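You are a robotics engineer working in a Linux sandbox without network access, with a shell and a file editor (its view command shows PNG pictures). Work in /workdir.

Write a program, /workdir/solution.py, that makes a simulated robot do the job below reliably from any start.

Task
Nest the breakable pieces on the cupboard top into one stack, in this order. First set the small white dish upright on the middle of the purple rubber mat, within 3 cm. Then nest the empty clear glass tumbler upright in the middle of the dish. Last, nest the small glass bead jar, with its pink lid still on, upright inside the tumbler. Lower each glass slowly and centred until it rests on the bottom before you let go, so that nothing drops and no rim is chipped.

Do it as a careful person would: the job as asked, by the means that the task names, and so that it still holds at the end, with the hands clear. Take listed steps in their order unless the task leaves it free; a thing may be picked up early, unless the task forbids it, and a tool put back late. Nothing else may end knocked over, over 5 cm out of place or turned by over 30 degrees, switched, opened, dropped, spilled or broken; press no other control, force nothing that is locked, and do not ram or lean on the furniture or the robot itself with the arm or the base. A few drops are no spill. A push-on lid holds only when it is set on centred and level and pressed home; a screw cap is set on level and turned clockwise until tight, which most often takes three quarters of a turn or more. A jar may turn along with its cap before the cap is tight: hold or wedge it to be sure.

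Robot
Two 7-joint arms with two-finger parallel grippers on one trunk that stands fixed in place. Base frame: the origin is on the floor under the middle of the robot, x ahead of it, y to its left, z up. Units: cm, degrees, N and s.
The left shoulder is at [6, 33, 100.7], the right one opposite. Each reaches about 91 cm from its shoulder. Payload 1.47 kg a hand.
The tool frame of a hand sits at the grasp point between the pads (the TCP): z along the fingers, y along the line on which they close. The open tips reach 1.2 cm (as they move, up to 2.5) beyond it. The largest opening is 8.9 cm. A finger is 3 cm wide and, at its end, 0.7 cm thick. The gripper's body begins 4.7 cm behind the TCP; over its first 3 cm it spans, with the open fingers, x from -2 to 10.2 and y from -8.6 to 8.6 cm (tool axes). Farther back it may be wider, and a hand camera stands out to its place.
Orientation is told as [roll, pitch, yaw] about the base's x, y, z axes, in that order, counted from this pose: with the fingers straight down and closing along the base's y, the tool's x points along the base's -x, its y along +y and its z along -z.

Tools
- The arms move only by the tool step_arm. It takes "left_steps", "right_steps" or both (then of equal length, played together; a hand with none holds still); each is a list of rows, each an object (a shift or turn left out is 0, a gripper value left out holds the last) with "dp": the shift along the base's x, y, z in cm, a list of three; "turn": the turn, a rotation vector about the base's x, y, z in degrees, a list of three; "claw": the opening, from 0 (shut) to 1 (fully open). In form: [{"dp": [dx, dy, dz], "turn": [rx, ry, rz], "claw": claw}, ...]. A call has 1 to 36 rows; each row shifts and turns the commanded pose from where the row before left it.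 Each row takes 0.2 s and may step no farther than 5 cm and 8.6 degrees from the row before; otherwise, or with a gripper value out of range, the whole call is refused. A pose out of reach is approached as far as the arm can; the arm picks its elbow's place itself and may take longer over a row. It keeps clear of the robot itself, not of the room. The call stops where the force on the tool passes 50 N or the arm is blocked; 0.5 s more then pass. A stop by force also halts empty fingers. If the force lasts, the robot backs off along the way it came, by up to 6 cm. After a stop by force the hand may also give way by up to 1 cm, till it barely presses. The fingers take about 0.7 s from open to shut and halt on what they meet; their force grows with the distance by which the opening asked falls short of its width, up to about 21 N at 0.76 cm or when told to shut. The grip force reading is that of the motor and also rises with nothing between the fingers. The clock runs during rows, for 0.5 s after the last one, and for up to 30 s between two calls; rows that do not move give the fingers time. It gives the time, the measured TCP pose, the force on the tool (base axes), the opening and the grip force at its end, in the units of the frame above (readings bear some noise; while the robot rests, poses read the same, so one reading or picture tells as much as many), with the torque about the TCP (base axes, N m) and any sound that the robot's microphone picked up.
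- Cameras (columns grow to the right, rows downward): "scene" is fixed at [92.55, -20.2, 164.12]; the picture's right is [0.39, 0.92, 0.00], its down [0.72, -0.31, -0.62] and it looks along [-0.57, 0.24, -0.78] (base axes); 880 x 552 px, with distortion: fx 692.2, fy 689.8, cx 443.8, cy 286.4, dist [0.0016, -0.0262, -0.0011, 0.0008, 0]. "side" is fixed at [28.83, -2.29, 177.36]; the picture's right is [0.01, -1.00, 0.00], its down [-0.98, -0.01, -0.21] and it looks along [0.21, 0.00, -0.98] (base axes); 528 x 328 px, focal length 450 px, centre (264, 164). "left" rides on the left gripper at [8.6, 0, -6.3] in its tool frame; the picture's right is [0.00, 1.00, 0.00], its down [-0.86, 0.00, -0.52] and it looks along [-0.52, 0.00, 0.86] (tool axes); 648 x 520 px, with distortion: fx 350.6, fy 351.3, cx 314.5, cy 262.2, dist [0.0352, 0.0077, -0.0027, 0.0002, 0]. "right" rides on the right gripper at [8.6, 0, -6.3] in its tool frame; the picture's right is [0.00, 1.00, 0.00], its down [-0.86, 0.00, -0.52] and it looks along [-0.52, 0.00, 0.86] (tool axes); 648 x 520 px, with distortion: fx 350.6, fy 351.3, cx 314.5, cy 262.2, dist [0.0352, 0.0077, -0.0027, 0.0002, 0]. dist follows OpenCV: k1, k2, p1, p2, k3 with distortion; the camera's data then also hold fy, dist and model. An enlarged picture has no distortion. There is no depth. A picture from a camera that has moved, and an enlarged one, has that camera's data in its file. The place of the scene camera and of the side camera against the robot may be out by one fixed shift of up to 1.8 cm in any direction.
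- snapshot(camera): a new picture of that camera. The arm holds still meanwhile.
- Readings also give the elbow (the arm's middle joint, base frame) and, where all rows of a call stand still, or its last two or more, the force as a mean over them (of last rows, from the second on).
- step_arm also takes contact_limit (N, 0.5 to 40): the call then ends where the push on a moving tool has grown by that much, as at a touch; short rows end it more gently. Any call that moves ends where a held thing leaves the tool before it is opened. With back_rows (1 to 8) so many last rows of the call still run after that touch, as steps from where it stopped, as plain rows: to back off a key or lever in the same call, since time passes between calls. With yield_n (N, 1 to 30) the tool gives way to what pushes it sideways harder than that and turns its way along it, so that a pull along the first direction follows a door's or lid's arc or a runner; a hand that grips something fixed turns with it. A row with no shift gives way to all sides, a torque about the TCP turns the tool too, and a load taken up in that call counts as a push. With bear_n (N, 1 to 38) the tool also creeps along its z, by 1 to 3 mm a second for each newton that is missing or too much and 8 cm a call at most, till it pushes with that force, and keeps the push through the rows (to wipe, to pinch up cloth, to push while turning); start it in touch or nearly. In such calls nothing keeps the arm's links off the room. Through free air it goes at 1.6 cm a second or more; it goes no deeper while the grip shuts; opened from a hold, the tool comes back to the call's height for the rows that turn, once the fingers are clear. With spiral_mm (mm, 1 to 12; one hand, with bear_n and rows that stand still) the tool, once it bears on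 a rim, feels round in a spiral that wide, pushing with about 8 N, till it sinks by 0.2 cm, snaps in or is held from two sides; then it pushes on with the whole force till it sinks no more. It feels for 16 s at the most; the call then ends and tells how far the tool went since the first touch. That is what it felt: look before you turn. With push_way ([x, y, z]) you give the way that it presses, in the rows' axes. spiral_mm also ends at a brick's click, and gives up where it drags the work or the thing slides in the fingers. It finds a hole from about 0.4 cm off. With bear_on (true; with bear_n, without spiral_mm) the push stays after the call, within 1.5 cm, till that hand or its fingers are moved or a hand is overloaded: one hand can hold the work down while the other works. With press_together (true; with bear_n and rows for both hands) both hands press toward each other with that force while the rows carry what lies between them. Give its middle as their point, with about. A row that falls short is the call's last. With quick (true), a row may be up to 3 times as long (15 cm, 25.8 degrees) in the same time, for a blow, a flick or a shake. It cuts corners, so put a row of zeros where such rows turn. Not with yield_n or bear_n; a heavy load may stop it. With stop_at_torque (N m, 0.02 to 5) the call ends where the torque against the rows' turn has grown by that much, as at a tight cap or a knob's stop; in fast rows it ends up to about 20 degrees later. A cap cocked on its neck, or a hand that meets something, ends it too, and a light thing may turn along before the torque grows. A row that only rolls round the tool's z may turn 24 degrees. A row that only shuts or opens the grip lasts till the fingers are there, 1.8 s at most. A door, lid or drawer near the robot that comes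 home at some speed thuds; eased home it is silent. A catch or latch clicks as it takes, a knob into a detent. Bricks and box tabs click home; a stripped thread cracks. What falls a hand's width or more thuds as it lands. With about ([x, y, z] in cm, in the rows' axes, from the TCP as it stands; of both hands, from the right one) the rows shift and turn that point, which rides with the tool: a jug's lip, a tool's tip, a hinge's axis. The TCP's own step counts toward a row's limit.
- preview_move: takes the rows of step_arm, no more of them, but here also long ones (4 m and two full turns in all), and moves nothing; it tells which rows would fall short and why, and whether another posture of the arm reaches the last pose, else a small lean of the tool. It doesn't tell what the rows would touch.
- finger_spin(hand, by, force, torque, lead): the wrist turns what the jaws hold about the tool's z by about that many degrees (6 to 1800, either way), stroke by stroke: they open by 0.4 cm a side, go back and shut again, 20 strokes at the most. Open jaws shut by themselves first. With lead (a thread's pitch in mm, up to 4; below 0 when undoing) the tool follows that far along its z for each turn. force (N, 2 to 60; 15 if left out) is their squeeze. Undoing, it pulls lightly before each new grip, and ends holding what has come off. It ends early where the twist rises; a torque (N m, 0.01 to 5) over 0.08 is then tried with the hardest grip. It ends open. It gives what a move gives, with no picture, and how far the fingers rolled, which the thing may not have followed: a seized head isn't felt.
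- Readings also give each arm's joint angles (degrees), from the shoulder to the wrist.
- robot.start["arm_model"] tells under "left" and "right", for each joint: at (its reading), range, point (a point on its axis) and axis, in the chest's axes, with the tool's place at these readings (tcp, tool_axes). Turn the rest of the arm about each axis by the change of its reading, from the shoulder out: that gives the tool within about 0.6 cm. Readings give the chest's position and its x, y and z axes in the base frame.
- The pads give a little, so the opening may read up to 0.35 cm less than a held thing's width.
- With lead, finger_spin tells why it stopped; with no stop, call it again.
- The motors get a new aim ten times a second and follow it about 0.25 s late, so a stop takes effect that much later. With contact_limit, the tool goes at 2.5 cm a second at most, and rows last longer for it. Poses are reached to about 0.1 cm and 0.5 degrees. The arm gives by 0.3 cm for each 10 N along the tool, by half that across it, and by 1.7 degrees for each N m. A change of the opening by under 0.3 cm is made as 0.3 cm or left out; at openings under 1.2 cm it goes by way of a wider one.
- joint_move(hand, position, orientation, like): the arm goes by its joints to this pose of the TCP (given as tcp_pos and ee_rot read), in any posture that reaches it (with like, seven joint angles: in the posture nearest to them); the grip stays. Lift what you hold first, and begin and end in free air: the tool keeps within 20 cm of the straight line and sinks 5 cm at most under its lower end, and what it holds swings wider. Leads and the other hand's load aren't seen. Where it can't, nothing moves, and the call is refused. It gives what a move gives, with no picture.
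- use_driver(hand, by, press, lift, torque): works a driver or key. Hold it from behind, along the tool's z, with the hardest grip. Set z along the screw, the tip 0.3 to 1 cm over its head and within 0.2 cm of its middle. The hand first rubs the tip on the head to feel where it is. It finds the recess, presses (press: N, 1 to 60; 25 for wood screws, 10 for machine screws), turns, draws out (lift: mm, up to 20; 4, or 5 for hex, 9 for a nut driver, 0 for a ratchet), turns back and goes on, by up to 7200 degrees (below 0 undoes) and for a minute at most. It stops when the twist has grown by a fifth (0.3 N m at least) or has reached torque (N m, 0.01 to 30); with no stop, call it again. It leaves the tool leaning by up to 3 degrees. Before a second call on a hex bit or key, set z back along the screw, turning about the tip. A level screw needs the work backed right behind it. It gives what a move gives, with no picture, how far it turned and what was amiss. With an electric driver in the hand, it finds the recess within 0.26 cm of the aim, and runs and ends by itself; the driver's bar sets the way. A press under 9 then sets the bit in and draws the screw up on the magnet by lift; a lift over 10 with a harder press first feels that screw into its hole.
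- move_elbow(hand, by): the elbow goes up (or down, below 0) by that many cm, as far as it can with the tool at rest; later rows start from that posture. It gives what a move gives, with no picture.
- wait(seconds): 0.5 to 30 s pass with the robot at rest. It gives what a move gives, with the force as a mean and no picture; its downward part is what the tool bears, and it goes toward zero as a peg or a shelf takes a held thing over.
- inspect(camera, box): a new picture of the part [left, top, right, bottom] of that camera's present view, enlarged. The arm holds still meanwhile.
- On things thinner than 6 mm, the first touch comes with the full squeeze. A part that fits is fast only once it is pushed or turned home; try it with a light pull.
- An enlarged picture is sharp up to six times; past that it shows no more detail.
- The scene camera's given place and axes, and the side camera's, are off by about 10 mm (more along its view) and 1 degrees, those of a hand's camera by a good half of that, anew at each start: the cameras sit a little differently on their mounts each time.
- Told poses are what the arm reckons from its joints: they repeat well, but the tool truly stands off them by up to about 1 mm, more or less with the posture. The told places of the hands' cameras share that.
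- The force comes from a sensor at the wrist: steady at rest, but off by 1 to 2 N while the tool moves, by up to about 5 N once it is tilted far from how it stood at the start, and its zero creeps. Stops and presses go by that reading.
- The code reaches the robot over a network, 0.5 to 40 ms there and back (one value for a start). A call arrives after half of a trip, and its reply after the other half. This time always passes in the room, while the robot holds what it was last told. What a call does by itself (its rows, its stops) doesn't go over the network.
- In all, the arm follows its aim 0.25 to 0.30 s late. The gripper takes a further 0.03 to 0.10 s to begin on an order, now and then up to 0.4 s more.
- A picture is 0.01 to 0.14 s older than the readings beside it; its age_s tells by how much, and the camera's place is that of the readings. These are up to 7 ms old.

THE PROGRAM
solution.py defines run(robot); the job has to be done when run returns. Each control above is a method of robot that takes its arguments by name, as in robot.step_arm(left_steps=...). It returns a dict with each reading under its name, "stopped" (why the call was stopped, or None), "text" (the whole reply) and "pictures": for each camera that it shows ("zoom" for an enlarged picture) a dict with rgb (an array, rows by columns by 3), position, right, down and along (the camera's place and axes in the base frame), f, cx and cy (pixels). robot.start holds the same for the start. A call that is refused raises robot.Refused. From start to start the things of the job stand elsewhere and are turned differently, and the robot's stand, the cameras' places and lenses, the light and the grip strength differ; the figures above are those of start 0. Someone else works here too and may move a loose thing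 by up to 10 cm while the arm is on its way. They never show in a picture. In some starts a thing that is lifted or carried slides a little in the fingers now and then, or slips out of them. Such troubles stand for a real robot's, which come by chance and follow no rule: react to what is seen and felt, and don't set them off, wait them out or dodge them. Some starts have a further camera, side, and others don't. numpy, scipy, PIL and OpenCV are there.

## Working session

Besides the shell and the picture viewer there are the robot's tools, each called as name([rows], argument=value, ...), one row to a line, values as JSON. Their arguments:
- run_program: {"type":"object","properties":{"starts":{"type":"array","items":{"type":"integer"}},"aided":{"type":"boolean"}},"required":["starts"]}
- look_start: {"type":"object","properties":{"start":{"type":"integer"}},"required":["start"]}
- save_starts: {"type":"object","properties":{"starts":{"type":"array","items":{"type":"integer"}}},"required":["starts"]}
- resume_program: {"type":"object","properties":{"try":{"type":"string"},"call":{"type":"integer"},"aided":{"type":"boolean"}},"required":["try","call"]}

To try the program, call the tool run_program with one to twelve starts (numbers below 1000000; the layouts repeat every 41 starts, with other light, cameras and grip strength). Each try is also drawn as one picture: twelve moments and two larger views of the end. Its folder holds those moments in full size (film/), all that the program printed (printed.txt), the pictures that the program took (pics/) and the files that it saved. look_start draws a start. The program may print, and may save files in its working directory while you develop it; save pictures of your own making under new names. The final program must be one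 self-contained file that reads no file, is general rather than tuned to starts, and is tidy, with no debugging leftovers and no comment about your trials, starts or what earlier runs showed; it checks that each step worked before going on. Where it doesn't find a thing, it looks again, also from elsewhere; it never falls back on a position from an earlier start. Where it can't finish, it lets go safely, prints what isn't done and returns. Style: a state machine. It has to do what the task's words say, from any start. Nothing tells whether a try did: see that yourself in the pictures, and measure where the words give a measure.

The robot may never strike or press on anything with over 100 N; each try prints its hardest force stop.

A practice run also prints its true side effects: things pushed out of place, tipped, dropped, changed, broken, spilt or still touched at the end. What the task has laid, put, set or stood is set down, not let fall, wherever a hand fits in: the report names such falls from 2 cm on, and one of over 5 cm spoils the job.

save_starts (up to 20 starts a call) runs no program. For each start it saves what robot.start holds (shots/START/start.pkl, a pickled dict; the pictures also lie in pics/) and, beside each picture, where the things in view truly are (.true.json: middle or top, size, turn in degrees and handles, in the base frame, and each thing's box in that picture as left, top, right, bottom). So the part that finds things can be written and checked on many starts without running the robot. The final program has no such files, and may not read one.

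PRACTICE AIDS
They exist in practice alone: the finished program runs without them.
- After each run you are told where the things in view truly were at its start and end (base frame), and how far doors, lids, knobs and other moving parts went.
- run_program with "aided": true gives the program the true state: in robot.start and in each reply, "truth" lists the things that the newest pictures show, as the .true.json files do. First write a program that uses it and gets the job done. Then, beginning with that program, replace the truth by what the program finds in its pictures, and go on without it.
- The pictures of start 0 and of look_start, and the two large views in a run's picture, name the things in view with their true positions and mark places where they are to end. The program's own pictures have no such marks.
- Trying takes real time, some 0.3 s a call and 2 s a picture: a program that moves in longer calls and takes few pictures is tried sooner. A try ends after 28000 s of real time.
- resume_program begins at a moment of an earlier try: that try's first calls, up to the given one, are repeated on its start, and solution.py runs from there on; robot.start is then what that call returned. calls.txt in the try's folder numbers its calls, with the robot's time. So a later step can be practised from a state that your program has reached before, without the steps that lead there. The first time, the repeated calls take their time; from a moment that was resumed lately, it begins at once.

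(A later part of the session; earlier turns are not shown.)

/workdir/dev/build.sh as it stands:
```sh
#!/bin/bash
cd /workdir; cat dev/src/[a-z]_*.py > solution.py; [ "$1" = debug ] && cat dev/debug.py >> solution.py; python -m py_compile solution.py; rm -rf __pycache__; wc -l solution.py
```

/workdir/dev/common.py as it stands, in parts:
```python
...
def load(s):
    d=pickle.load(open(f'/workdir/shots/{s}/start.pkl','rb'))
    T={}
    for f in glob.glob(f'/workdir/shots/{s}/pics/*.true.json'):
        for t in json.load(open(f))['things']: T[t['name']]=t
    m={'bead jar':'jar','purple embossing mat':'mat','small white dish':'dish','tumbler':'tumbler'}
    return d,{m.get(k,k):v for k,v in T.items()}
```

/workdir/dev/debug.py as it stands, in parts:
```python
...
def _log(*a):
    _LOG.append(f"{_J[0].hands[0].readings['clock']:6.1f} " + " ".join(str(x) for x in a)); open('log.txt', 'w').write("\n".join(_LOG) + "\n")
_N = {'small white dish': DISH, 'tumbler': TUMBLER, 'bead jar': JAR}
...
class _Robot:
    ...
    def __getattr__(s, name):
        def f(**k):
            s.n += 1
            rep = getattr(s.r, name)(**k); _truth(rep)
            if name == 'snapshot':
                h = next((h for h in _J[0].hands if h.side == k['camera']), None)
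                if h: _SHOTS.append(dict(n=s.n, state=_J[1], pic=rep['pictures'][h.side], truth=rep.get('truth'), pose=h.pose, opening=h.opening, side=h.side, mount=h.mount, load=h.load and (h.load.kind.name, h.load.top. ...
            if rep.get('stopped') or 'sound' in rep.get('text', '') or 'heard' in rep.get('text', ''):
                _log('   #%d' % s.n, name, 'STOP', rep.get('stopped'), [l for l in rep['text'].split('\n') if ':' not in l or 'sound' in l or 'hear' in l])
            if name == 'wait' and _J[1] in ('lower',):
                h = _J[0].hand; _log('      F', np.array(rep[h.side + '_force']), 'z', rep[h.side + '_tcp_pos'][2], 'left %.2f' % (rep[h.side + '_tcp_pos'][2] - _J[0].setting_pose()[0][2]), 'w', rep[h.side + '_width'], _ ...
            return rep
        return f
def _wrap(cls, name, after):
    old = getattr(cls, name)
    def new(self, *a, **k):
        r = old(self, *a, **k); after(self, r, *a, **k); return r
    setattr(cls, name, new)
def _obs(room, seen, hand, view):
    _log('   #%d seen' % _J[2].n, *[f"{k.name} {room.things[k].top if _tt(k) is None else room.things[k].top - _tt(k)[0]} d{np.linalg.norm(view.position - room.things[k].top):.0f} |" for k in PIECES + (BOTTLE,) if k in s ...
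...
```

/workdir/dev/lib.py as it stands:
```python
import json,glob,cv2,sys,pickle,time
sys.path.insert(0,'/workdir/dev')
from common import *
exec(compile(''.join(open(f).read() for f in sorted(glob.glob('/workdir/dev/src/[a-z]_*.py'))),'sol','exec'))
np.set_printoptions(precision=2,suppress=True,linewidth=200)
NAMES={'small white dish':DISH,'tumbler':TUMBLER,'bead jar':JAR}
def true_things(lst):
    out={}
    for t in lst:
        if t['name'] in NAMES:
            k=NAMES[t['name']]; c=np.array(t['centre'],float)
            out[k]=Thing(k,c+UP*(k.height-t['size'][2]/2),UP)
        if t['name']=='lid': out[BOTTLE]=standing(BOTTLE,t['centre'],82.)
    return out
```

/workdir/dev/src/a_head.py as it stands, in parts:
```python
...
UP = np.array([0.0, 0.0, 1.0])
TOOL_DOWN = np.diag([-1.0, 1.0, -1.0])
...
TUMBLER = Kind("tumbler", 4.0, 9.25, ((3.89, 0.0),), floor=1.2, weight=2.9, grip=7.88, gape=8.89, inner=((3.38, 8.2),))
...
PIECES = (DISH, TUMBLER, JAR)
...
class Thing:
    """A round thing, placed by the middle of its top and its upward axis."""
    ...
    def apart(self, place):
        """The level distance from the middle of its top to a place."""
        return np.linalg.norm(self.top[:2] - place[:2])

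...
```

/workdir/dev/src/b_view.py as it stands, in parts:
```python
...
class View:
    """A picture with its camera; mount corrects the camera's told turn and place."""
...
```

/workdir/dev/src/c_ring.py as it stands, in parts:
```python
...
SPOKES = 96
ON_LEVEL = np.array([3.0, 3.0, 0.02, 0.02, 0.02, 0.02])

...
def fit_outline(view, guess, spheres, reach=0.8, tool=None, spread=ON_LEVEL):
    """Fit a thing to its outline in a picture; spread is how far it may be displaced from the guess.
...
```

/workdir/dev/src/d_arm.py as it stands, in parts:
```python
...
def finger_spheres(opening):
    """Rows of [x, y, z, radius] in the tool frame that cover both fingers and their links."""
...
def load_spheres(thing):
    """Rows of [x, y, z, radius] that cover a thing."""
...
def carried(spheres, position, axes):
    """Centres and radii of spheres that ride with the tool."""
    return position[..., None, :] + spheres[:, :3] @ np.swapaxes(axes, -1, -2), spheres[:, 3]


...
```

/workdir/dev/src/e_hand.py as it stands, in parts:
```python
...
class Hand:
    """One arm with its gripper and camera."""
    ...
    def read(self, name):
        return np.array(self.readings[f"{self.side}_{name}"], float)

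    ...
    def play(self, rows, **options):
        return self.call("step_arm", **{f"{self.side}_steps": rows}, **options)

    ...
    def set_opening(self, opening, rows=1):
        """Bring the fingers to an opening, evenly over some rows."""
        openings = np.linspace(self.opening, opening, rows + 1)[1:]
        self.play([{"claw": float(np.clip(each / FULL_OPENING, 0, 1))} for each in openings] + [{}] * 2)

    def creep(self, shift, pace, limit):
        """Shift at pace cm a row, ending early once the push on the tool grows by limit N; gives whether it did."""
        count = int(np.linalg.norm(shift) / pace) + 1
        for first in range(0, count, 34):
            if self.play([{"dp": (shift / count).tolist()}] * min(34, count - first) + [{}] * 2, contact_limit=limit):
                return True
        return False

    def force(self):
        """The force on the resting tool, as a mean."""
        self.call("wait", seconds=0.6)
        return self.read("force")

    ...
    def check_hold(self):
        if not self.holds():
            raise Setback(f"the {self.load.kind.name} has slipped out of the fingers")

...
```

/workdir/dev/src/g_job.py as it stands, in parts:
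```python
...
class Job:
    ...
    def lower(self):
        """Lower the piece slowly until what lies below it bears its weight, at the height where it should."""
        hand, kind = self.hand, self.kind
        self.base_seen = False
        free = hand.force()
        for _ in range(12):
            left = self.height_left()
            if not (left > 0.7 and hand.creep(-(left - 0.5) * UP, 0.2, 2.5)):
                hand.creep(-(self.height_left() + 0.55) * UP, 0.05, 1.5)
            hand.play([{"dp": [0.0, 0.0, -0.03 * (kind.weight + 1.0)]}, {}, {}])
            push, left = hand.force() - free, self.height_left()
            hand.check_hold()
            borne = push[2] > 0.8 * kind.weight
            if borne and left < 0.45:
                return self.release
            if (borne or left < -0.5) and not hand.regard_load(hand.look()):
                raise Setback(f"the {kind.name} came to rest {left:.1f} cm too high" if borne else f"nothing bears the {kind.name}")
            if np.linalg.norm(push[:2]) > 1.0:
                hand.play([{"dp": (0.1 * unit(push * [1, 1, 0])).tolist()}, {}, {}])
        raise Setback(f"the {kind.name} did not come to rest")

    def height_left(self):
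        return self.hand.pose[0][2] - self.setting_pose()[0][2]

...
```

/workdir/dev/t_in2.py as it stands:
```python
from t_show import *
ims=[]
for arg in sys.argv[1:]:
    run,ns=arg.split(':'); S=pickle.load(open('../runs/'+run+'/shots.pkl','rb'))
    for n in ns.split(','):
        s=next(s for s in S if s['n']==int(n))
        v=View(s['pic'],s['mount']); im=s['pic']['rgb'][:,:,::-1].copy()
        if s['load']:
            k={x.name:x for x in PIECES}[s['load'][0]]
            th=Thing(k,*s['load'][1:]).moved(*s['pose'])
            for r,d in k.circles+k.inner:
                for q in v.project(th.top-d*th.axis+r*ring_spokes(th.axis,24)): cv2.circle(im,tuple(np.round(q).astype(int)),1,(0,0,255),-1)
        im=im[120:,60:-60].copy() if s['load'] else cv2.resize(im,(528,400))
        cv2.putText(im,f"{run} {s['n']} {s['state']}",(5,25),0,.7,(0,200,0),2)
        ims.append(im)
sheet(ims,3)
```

View /workdir/dev/m.png

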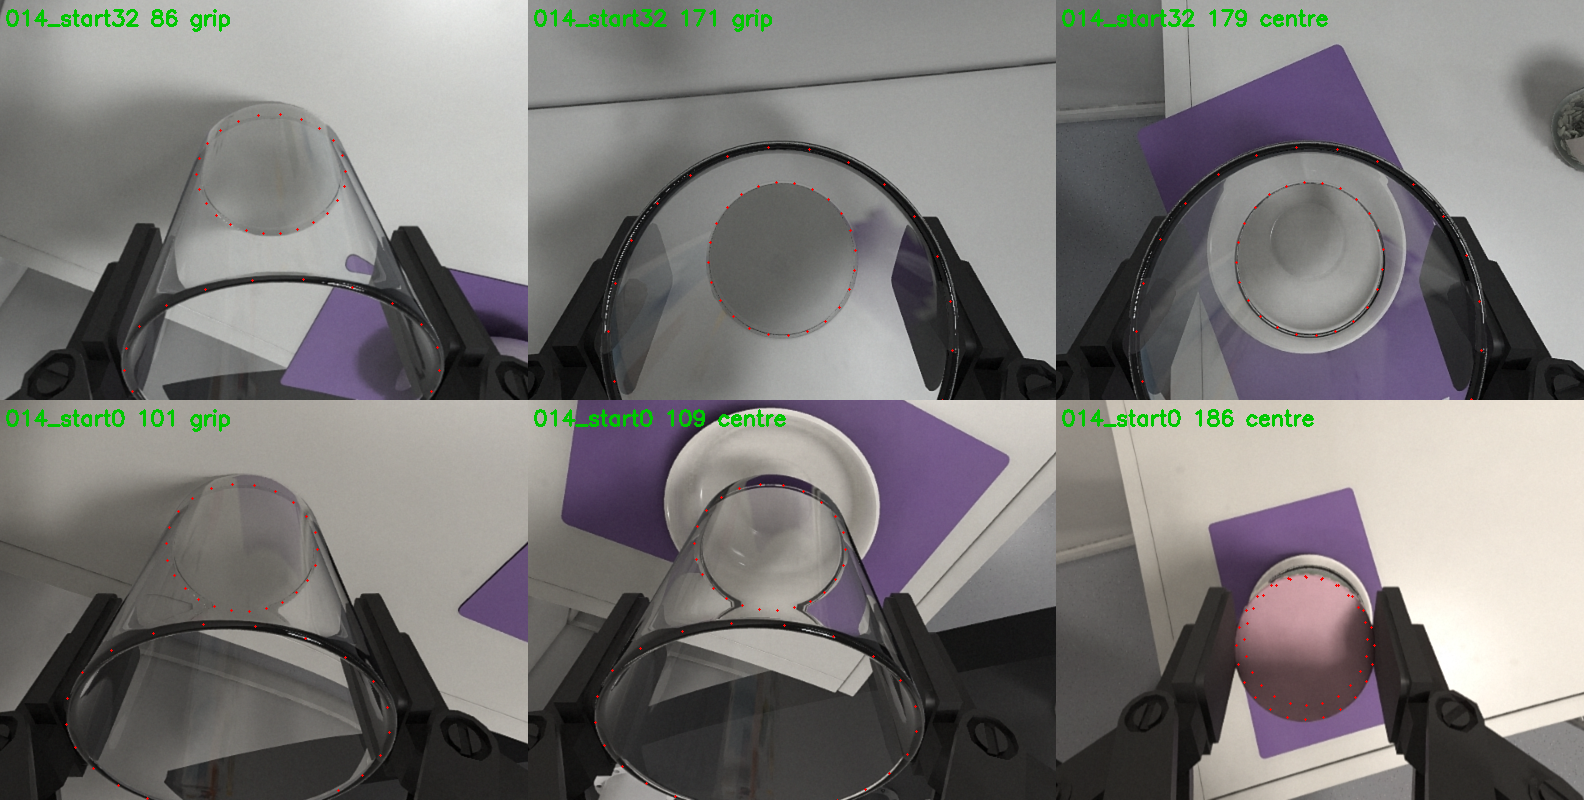

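```bash
cd /workdir/dev; python - <<'EOF'
p='src/c_ring.py'; s=open(p).read()
s=s.replace("ON_LEVEL = np.array([3.0, 3.0, 0.02, 0.02, 0.02, 0.02])","ON_LEVEL = np.array([3.0, 3.0, 1e-3, 1e-3, 1e-3, 1e-3])   # how a standing thing may shift and turn")
open(p,'w').write(s)

p='src/e_hand.py'; s=open(p).read()
s=s.replace('''        openings = np.linspace(self.opening, opening, rows + 1)[1:]
''','''        openings = [each for each in np.linspace(self.opening, opening, rows + 1)[1:-1] if each > 1.3] + [opening]
''')
open(p,'w').write(s)

p='src/g_job.py'; s=open(p).read()
a=s.index("        for _ in range(12):\n            left = self.height_left()"); b=s.index("            hand.check_hold()\n            borne")
s=s[:a]+'''        for _ in range(8):
            left = self.height_left()
            if not (left > 0.7 and hand.creep(-(left - 0.5) * UP, 0.2, 2.5)):
                hand.creep(-(self.height_left() + 0.55) * UP, 0.05, 1.5)
            for _ in range(3):
                hand.play([{"dp": [0.0, 0.0, -0.04]}] * 2 + [{}] * 2)
                push, left = hand.force() - free, self.height_left()
                if push[2] > kind.weight:
                    break
'''+s[b:]
s=s.replace("borne = push[2] > 0.8 * kind.weight","borne = push[2] > 0.7 * kind.weight")
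open(p,'w').write(s)

p='debug.py'; s=open(p).read()
s=s.replace("""            if name == 'wait' and""","""            h = _J[0].hand
            if h and h.load and rep.get(h.side + '_tcp_pos') and any(_N.get(t['name']) is h.load.kind for t in rep.get('truth') or []):
                t = next(v for k, v in _T.items() if _N.get(k) is h.load.kind)
                ax = Rotation.from_euler("xyz", rep[h.side + "_ee_rot"], degrees=True).as_matrix() @ TOOL_DOWN
                c = (np.array(t['centre']) - rep[h.side + '_tcp_pos']) @ ax
                if s.last is None or s.last[0] is not h.load.kind or np.linalg.norm(c - s.last[1]) > 0.25:
                    _log('   #%d TRUE in hand' % s.n, c, 'change', c * 0 if s.last is None or s.last[0] is not h.load.kind else c - s.last[1], 'down', -ax[2], 'tilt', t['tilt'], 'w', rep[h.side + '_width'], 'F', rep[h.side + '_force'], rep[h.side + '_ft_torque'])
                    s.last = (h.load.kind, c)
            if name == 'wait' and""")
s=s.replace("s.n = 0\n","s.n = 0; s.last = None\n")
s+='''
_rl = Hand.regard_load
def _rl2(self, view):
    if self.load.kind is TUMBLER:
        self.check_hold(); return False
    return _rl(self, view)
Hand.regard_load = _rl2
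'''
open(p,'w').write(s)
EOF
./build.sh debug; python t_in2.py 014_start0:36,38,47,49,60,62
```

```text
1490 solution.py
```

View /workdir/dev/m.png

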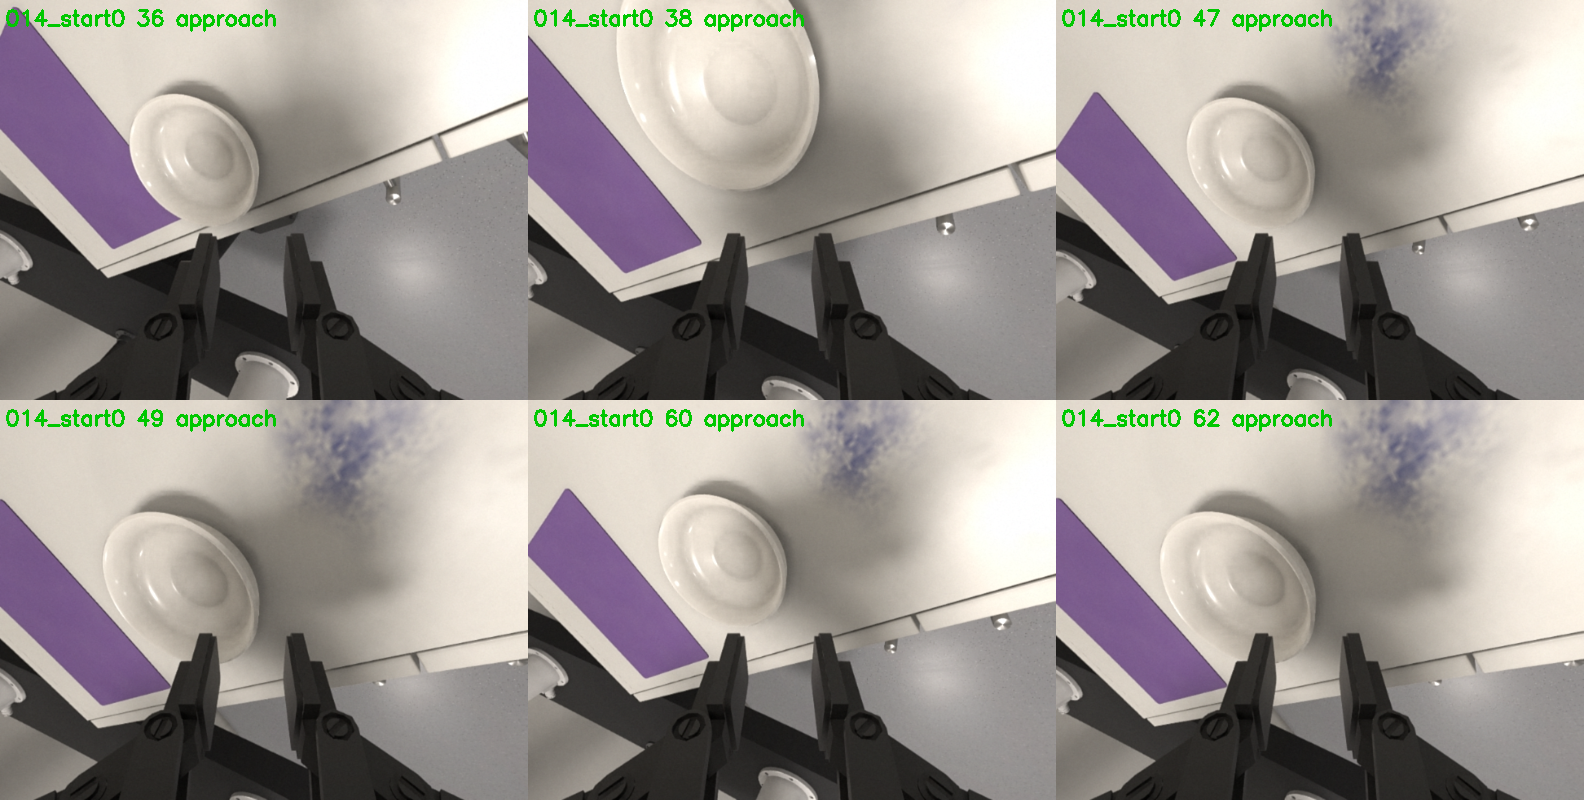

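```bash
cd /workdir/dev; cat > t_sup.py <<'EOF'
from t_show import *
for run in sys.argv[1:]:
  S=pickle.load(open('../runs/'+run+'/shots.pkl','rb'))
  for s in S:
    v=View(s['pic'],s['mount']); T=true_things(s['truth'] or [])
    sp=finger_spheres(s['opening'])
    if s['load']:
        k={x.name:x for x in PIECES}[s['load'][0]]; sp=np.vstack([sp,load_spheres(Thing(k,*s['load'][1:]))]); T.pop(k,None)
    out=[]
    for k,th in T.items():
        f=fit_outline(v,th,carried(sp,*s['pose']))
        out.append(f"{k.name} {f.support:.2f}/{f.in_sight:.2f}{'' if f.sure else '!'} e{f.thing.apart(th.top):.2f} d{np.linalg.norm(v.position-th.top):.0f}")
    print(s['n'],s['state'],' | '.join(out))
EOF
python t_sup.py 014_start0 014_start32
```

```text
28 survey dish 0.73/1.00 e0.13 d56 | tumbler 0.97/1.00 e0.01 d57 | jar 0.92/1.00 e0.05 d52 | bottle 1.00/1.00 e0.45 d46
36 approach dish 0.69/1.00 e0.05 d22 | tumbler 0.00/0.00! e0.00 d50 | jar 0.00/0.00! e0.00 d42
38 approach dish 0.61/0.71 e0.10 d16 | tumbler 0.00/0.00! e0.00 d48 | jar 0.00/0.00! e0.00 d40
47 approach dish 0.68/1.00 e0.09 d22 | tumbler 0.00/0.00! e0.00 d52 | jar 0.00/0.00! e0.00 d41
49 approach dish 0.50/0.94! e0.07 d18 | tumbler 0.00/0.00! e0.00 d49 | jar 0.00/0.00! e0.00 d39
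52 look_again dish 0.80/1.00 e0.06 d35 | tumbler 0.00/0.00! e0.00 d49 | jar 0.00/0.00! e0.00 d46
60 approach dish 0.69/1.00 e0.07 d22 | tumbler 0.00/0.00! e0.00 d52 | jar 0.00/0.00! e0.00 d41
62 approach dish 0.52/0.94 e0.08 d19 | tumbler 0.00/0.00! e0.00 d49 | jar 0.00/0.00! e0.00 d39
66 grip tumbler 0.00/0.00! e0.00 d47 | jar 0.00/0.00! e0.00 d36
69 grip tumbler 0.00/0.00! e0.00 d47 | jar 0.00/0.00! e0.00 d37
72 centre tumbler 0.00/0.00! e0.00 d29 | jar 0.00/0.00! e0.00 d26
87 verify dish 1.00/1.00 e0.03 d40 | tumbler 1.00/1.00 e0.09 d44 | jar 0.00/0.00! e0.00 d42
95 approach dish 0.31/0.31 e0.17 d33 | tumbler 0.72/1.00 e0.06 d17 | jar 0.00/0.00! e0.00 d17
97 approach dish 0.00/0.00! e0.00 d31 | tumbler 0.69/1.00 e0.07 d14 | jar 0.00/0.00! e0.00 d13
101 grip dish 0.00/0.00! e0.00 d28 | jar 0.00/0.00! e0.00 d10
104 grip dish 0.00/0.00! e0.00 d30 | jar 0.00/0.00! e0.00 d12
109 centre dish 0.58/0.58 e0.04 d18 | jar 0.00/0.00! e0.00 d27
152 centre dish 0.57/0.57 e0.06 d18 | jar 0.00/0.00! e0.00 d27
164 verify dish 0.72/1.00 e0.04 d40 | tumbler 0.77/1.00 e0.11 d33 | jar 0.00/0.00! e0.00 d39
172 approach dish 0.00/0.00! e0.00 d36 | tumbler 0.00/0.00! e0.00 d31 | jar 0.94/1.00 e0.05 d21
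174 approach dish 0.00/0.00! e0.00 d36 | tumbler 0.00/0.00! e0.00 d32 | jar 1.00/1.00 e0.07 d17
178 grip dish 0.00/0.00! e0.00 d36 | tumbler 0.00/0.00! e0.00 d33
181 grip dish 0.00/0.00! e0.00 d38 | tumbler 0.00/0.00! e0.00 d34
186 centre dish 0.32/0.32 e0.04 d31 | tumbler 0.00/0.01! e0.00 d25
189 seek_base dish 0.64/0.91 e0.11 d35 | tumbler 0.69/1.00 e0.06 d29
192 centre dish 0.32/0.32 e0.03 d31 | tumbler 0.00/0.02! e0.00 d25
205 verify dish 0.81/1.00 e0.03 d40 | tumbler 0.71/1.00 e0.02 d33 | jar 0.94/1.00 e0.06 d32
28 survey dish 0.53/0.68 e0.25 d57 | tumbler 0.98/1.00 e0.21 d51 | jar 0.96/1.00 e0.08 d47 | bottle 0.95/1.00 e0.37 d48
31 survey dish 0.69/1.00 e0.25 d50 | tumbler 0.80/0.80 e0.39 d57 | jar 0.95/1.00 e0.26 d46 | bottle 1.00/1.00 e0.59 d46
38 survey dish 0.77/1.00 e0.12 d67 | tumbler 0.85/1.00 e0.15 d48 | jar 0.78/1.00 e0.14 d52
46 approach dish 0.73/1.00 e0.04 d22 | tumbler 0.00/0.00! e0.00 d30 | jar 0.00/0.00! e0.00 d13 | bottle 0.00/0.00! e0.00 d28
48 approach dish 0.66/0.94 e0.04 d19 | tumbler 0.00/0.00! e0.00 d30 | jar 0.00/0.00! e0.00 d12 | bottle 0.00/0.00! e0.00 d28
52 grip tumbler 0.00/0.00! e0.00 d31 | jar 0.00/0.00! e0.00 d12 | bottle 0.00/0.00! e0.00 d29
55 grip tumbler 0.00/0.00! e0.00 d32 | jar 0.00/0.00! e0.00 d13 | bottle 0.00/0.00! e0.00 d28
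60 centre tumbler 0.00/0.00! e0.00 d13 | jar 0.00/0.00! e0.00 d24
72 verify dish 1.00/1.00 e0.11 d40 | tumbler 0.57/0.59 e0.08 d35 | jar 0.49/0.65 e0.14 d37
80 approach dish 0.62/0.82 e0.18 d36 | tumbler 0.82/1.00 e0.13 d18 | jar 0.00/0.00! e0.00 d27 | bottle 0.00/0.00! e0.00 d35
82 approach dish 0.54/0.71 e0.18 d33 | tumbler 0.70/1.00 e0.13 d14 | jar 0.00/0.00! e0.00 d25 | bottle 0.00/0.00! e0.00 d35
86 grip dish 0.00/0.05! e0.00 d31 | jar 0.00/0.00! e0.00 d23 | bottle 0.00/0.00! e0.00 d35
89 grip dish 0.25/0.35! e0.15 d32 | jar 0.00/0.00! e0.00 d24 | bottle 0.00/0.00! e0.00 d35
94 centre dish 0.58/0.58 e0.07 d20 | jar 0.00/0.00! e0.00 d17
101 lower dish 0.56/0.56 e0.05 d15 | jar 0.00/0.00! e0.00 d14
104 centre dish 0.58/0.58 e0.04 d20 | jar 0.00/0.00! e0.00 d17
111 lower dish 0.56/0.56 e0.06 d15 | jar 0.00/0.00! e0.00 d14
114 centre dish 0.59/0.59 e0.07 d20 | jar 0.00/0.00! e0.00 d17
121 lower dish 0.56/0.56 e0.05 d15 | jar 0.00/0.00! e0.00 d14
126 centre dish 0.30/0.41 e0.15 d33 | jar 0.00/0.00! e0.00 d24 | bottle 0.00/0.00! e0.00 d35
133 lower dish 0.00/0.04! e0.00 d31 | jar 0.00/0.00! e0.00 d23 | bottle 0.00/0.00! e0.00 d36
136 centre dish 0.28/0.43 e0.14 d33 | jar 0.00/0.00! e0.00 d24 | bottle 0.00/0.00! e0.00 d35
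148 verify dish 1.00/1.00 e0.07 d40 | tumbler 0.57/0.57 e0.05 d35 | jar 0.45/0.62 e0.15 d37
156 approach dish 0.45/0.45 e0.18 d32 | tumbler 0.77/1.00 e0.11 d18 | jar 0.22/0.26! e0.06 d28 | bottle 0.00/0.00! e0.00 d42
165 approach dish 0.00/0.00! e0.00 d32 | tumbler 0.57/1.00 e0.12 d17 | jar 0.00/0.00! e0.00 d23 | bottle 0.00/0.00! e0.00 d35
167 approach dish 0.00/0.00! e0.00 d32 | tumbler 0.45/1.00! e0.21 d13 | jar 0.00/0.00! e0.00 d23 | bottle 0.00/0.00! e0.00 d35
171 grip dish 0.00/0.00! e0.00 d33 | jar 0.00/0.00! e0.00 d24 | bottle 0.00/0.00! e0.00 d35
174 grip dish 0.00/0.00! e0.00 d35 | jar 0.00/0.00! e0.00 d26 | bottle 0.00/0.00! e0.00 d35
179 centre dish 0.00/0.00! e0.00 d20 | jar 0.00/0.00! e0.00 d24
184 seek_base dish 0.98/1.00 e0.11 d22 | jar 0.00/0.00! e0.00 d29
189 centre dish 0.00/0.10! e0.00 d20 | jar 0.00/0.00! e0.00 d24
201 verify dish 0.75/1.00 e0.05 d39 | tumbler 0.56/1.00 e0.18 d33 | jar 0.89/1.00 e0.12 d40
209 approach dish 0.60/0.97 e0.18 d34 | tumbler 0.28/0.67! e0.29 d30 | jar 0.96/1.00 e0.10 d20 | bottle 0.00/0.00! e0.00 d31
211 approach dish 0.41/0.75! e0.16 d32 | tumbler 0.00/0.18! e0.00 d28 | jar 0.97/1.00 e0.10 d16 | bottle 0.00/0.00! e0.00 d29
215 grip dish 0.26/0.35! e0.18 d29 | tumbler 0.00/0.00! e0.00 d26 | bottle 0.00/0.00! e0.00 d29
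218 grip dish 0.54/0.65 e0.16 d31 | tumbler 0.00/0.01! e0.00 d27 | bottle 0.00/0.00! e0.00 d29
223 centre dish 0.61/0.68 e0.08 d28 | tumbler 0.45/0.57 e0.11 d22
236 verify dish 0.89/1.00 e0.11 d39 | tumbler 0.74/1.00 e0.06 d32 | jar 0.99/1.00 e0.10 d31
```

run_program(starts=[1,2,3,4,5,7,8,9,10,11], aided=true)

```text
start 1: the program ran to its end; ended at 250 s after 162 calls; force stops 0; side effects: none; picture: runs/015_start1/film.png
truly, at the start (base frame, cm): small white dish middle [76.2, -6.8, 83.8], turned -30.0 degrees; purple embossing mat middle [47.9, 8.1, 82.1], turned -50.0 degrees; tumbler middle [67.8, 23.5, 86.6], turned -135.0 degrees; bead jar middle [86.1, 11.3, 86.6], turned -169.0 degrees
truly, at the end (base frame, cm): small white dish middle [48.0, 8.0, 83.9], turned -29.0 degrees; purple embossing mat middle [47.9, 8.1, 82.1], turned -50.0 degrees; tumbler middle [48.0, 8.0, 87.9], turned -135.0 degrees; bead jar middle [47.9, 8.0, 89.1], turned -169.0 degrees; bead jar lid middle [47.9, 8.0, 93.4], turned -169.0 degrees
truly, parts that move: left paper cupboard door turns from 0 (shut) to 108 (open) degrees: 0 at the start, 0 to 0 on the way, 0 at the end
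Done: dish, tumbler and jar are nested on the mat.

start 2: the program ran to its end; ended at 232 s after 149 calls; force stops 0; side effects: none; picture: runs/015_start2/film.png
truly, at the start (base frame, cm): small white dish middle [69.1, -16.8, 83.8], turned -25.0 degrees; purple embossing mat middle [56.6, 3.1, 82.1], turned -111.0 degrees; tumbler middle [73.0, 24.6, 86.6], turned 33.0 degrees; bead jar middle [91.4, 13.2, 86.6], turned -33.0 degrees
truly, at the end (base frame, cm): small white dish middle [56.7, 3.0, 83.9], turned -26.0 degrees; purple embossing mat middle [56.6, 3.1, 82.1], turned -111.0 degrees; tumbler middle [56.7, 3.0, 87.9], turned 33.0 degrees; bead jar middle [56.6, 3.1, 89.1], turned -63.0 degrees
truly, parts that move: left paper cupboard door turns from 0 (shut) to 108 (open) degrees: 0 at the start, 0 to 0 on the way, 0 at the end
Done: dish, tumbler and jar are nested on the mat.

start 3: the program ran to its end; ended at 291 s after 187 calls; force stops 0; side effects: none; picture: runs/015_start3/film.png
truly, at the start (base frame, cm): small white dish middle [72.8, -4.2, 83.8], turned -56.0 degrees; purple embossing mat middle [49.8, 9.9, 82.1], turned -63.0 degrees; tumbler middle [75.4, 13.4, 86.6], turned -93.0 degrees; bead jar middle [79.4, -20.1, 86.6], turned 63.0 degrees
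truly, at the end (base frame, cm): small white dish middle [49.8, 9.9, 83.9], turned -56.0 degrees; purple embossing mat middle [49.8, 9.9, 82.1], turned -63.0 degrees; tumbler middle [49.8, 9.9, 87.9], turned -93.0 degrees; bead jar middle [49.8, 10.0, 89.2], turned 63.0 degrees; bead jar lid middle [49.8, 10.0, 93.4], turned 63.0 degrees
Done: dish, tumbler and jar are nested on the mat.

start 4: the program ran to its end; ended at 2844 s after 2081 calls; force stops 0; side effects: none; picture: runs/015_start4/film.png
truly, at the start (base frame, cm): small white dish middle [79.1, -20.1, 83.8], turned -23.0 degrees; purple embossing mat middle [52.5, 2.5, 82.1], turned 41.0 degrees; tumbler middle [81.5, 23.8, 86.6], turned -19.0 degrees; bead jar middle [67.1, -8.1, 86.6], turned 0.0 degrees; bead jar lid middle [67.1, -8.1, 90.9], turned 0.0 degrees
truly, at the end (base frame, cm): small white dish middle [52.6, 2.3, 83.9], turned -25.0 degrees; purple embossing mat middle [52.5, 2.5, 82.1], turned 41.0 degrees; tumbler middle [52.6, 2.3, 87.9], turned -17.0 degrees; bead jar middle [52.5, 2.5, 89.1], turned -1.0 degrees; bead jar lid middle [52.5, 2.6, 93.4], turned -1.0 degrees
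truly, parts that move: right paper cupboard door turns from 0 (shut) to 108 (open) degrees: 0 at the start, 0 to 0 on the way, 0 at the end; left paper cupboard door turns from 0 (shut) to 108 (open) degrees: 0 at the start, 0 to 0 on the way, 0 at the end
Done: dish, tumbler and jar are nested on the mat.

start 5: the program ran to its end; ended at 245 s after 157 calls; force stops 0; side effects: none; picture: runs/015_start5/film.png
truly, at the start (base frame, cm): small white dish middle [69.4, -15.8, 83.8], turned 45.0 degrees; purple embossing mat middle [52.0, 1.6, 82.1], turned -30.0 degrees; tumbler middle [68.7, 13.2, 86.6], turned -99.0 degrees; bead jar middle [71.6, 0.4, 86.6], turned 8.0 degrees
truly, at the end (base frame, cm): small white dish middle [52.1, 1.8, 83.9], turned 44.0 degrees; purple embossing mat middle [52.0, 1.6, 82.1], turned -30.0 degrees; tumbler middle [52.1, 1.8, 87.9], turned -98.0 degrees; bead jar middle [52.1, 1.7, 89.1], turned 8.0 degrees
truly, parts that move: left paper cupboard door turns from 0 (shut) to 108 (open) degrees: 0 at the start, 0 to 0 on the way, 0 at the end
Done: dish, tumbler and jar are nested on the mat.

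start 7: the program ran to its end; ended at 259 s after 167 calls; force stops 0; side effects: none; picture: runs/015_start7/film.png
truly, at the start (base frame, cm): small white dish middle [74.7, -25.6, 83.8], turned -136.0 degrees; purple embossing mat middle [51.8, -0.1, 82.1], turned 46.0 degrees; tumbler middle [77.8, 13.3, 86.6], turned -25.0 degrees; bead jar middle [84.6, -2.0, 86.6], turned -80.0 degrees
truly, at the end (base frame, cm): small white dish middle [52.0, -0.1, 83.9], turned -135.0 degrees; purple embossing mat middle [51.8, -0.1, 82.1], turned 46.0 degrees; tumbler middle [52.0, -0.1, 87.9], turned 25.0 degrees; bead jar middle [51.9, -0.1, 89.1], turned -81.0 degrees; bead jar lid middle [51.9, -0.1, 93.4], turned -81.0 degrees
truly, parts that move: left paper cupboard door turns from 0 (shut) to 108 (open) degrees: 0 at the start, 0 to 0 on the way, 0 at the end
Done: dish, tumbler and jar are nested on the mat.

start 8: the program did not end by itself; ended at 17872 s after 12050 calls; force stops 0; side effects: none; picture: runs/015_start8/film.png
truly, at the start (base frame, cm): small white dish middle [65.3, 13.0, 83.8], turned -139.0 degrees; purple embossing mat middle [38.3, 12.2, 82.1], turned -101.0 degrees; tumbler middle [44.0, 26.9, 86.6], turned -96.0 degrees; bead jar middle [71.8, 46.6, 86.6], turned -69.0 degrees
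truly, at the end (base frame, cm): small white dish middle [65.3, 13.0, 83.8], turned -139.0 degrees; purple embossing mat middle [38.3, 12.2, 82.1], turned -101.0 degrees; tumbler middle [44.0, 26.9, 86.6], turned -96.0 degrees; bead jar middle [71.8, 46.6, 86.6], turned -69.0 degrees; crumpled paper ball middle [78.0, 35.8, 83.2], turned -90.0 degrees; bead jar lid middle [71.8, 46.6, 90.9], turned -69.0 degrees; water bottle middle [84.0, 42.0, 92.6], turned -90.0 degrees; lid middle [84.0, 42.0, 103.0], turned -90.0 degrees

start 9: the program ran to its end; ended at 248 s after 157 calls; force stops 0; side effects: none; picture: runs/015_start9/film.png
truly, at the start (base frame, cm): small white dish middle [74.1, -28.8, 83.8], turned 71.0 degrees; purple embossing mat middle [55.3, 10.8, 82.1], turned 106.0 degrees; tumbler middle [86.8, 2.0, 86.6], turned 45.0 degrees; bead jar middle [81.5, 13.2, 86.6], turned -93.0 degrees
truly, at the end (base frame, cm): small white dish middle [55.2, 10.8, 83.9], turned 73.0 degrees; purple embossing mat middle [55.3, 10.8, 82.1], turned 106.0 degrees; tumbler middle [55.2, 10.8, 87.9], turned 6.0 degrees; bead jar middle [55.3, 10.8, 89.1], turned -93.0 degrees; bead jar lid middle [55.3, 10.8, 93.4], turned -93.0 degrees
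truly, parts that move: right paper cupboard door turns from 0 (shut) to 108 (open) degrees: 0 at the start, 0 to 0 on the way, 0 at the end
Done: dish, tumbler and jar are nested on the mat.

start 10: the program ran to its end; ended at 230 s after 148 calls; force stops 0; side effects: none; picture: runs/015_start10/film.png
truly, at the start (base frame, cm): small white dish middle [64.9, -23.5, 83.8], turned 137.0 degrees; purple embossing mat middle [46.9, -2.3, 82.1], turned 45.0 degrees; tumbler middle [68.0, 14.3, 86.6], turned -122.0 degrees; bead jar middle [58.2, 6.4, 86.6], turned -119.0 degrees; bead jar lid middle [58.2, 6.4, 90.9], turned -119.0 degrees
truly, at the end (base frame, cm): small white dish middle [46.8, -2.3, 83.9], turned 157.0 degrees; purple embossing mat middle [46.9, -2.3, 82.1], turned 45.0 degrees; tumbler middle [46.8, -2.3, 87.9], turned -123.0 degrees; bead jar middle [46.8, -2.2, 89.1], turned -119.0 degrees; bead jar lid middle [46.9, -2.1, 93.4], turned -119.0 degrees
truly, parts that move: left paper cupboard door turns from 0 (shut) to 108 (open) degrees: 0 at the start, 0 to 0 on the way, 0 at the end
Done: dish, tumbler and jar are nested on the mat.

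start 11: the program ran to its end; ended at 225 s after 144 calls; force stops 0; side effects: none; picture: runs/015_start11/film.png
truly, at the start (base frame, cm): small white dish middle [74.8, -2.1, 83.8], turned -48.0 degrees; purple embossing mat middle [54.2, 6.8, 82.1], turned 145.0 degrees; tumbler middle [66.6, 26.7, 86.6], turned 143.0 degrees; bead jar middle [87.0, 8.5, 86.6], turned -41.0 degrees
truly, at the end (base frame, cm): small white dish middle [54.0, 6.9, 83.9], turned -47.0 degrees; purple embossing mat middle [54.2, 6.8, 82.1], turned 145.0 degrees; tumbler middle [54.1, 6.9, 87.9], turned 143.0 degrees; bead jar middle [54.0, 6.8, 89.2], turned -41.0 degrees; bead jar lid middle [54.0, 6.8, 93.4], turned -41.0 degrees
truly, parts that move: left paper cupboard door turns from 0 (shut) to 108 (open) degrees: 0 at the start, 0 to 0 on the way, 0 at the end
Done: dish, tumbler and jar are nested on the mat.
```

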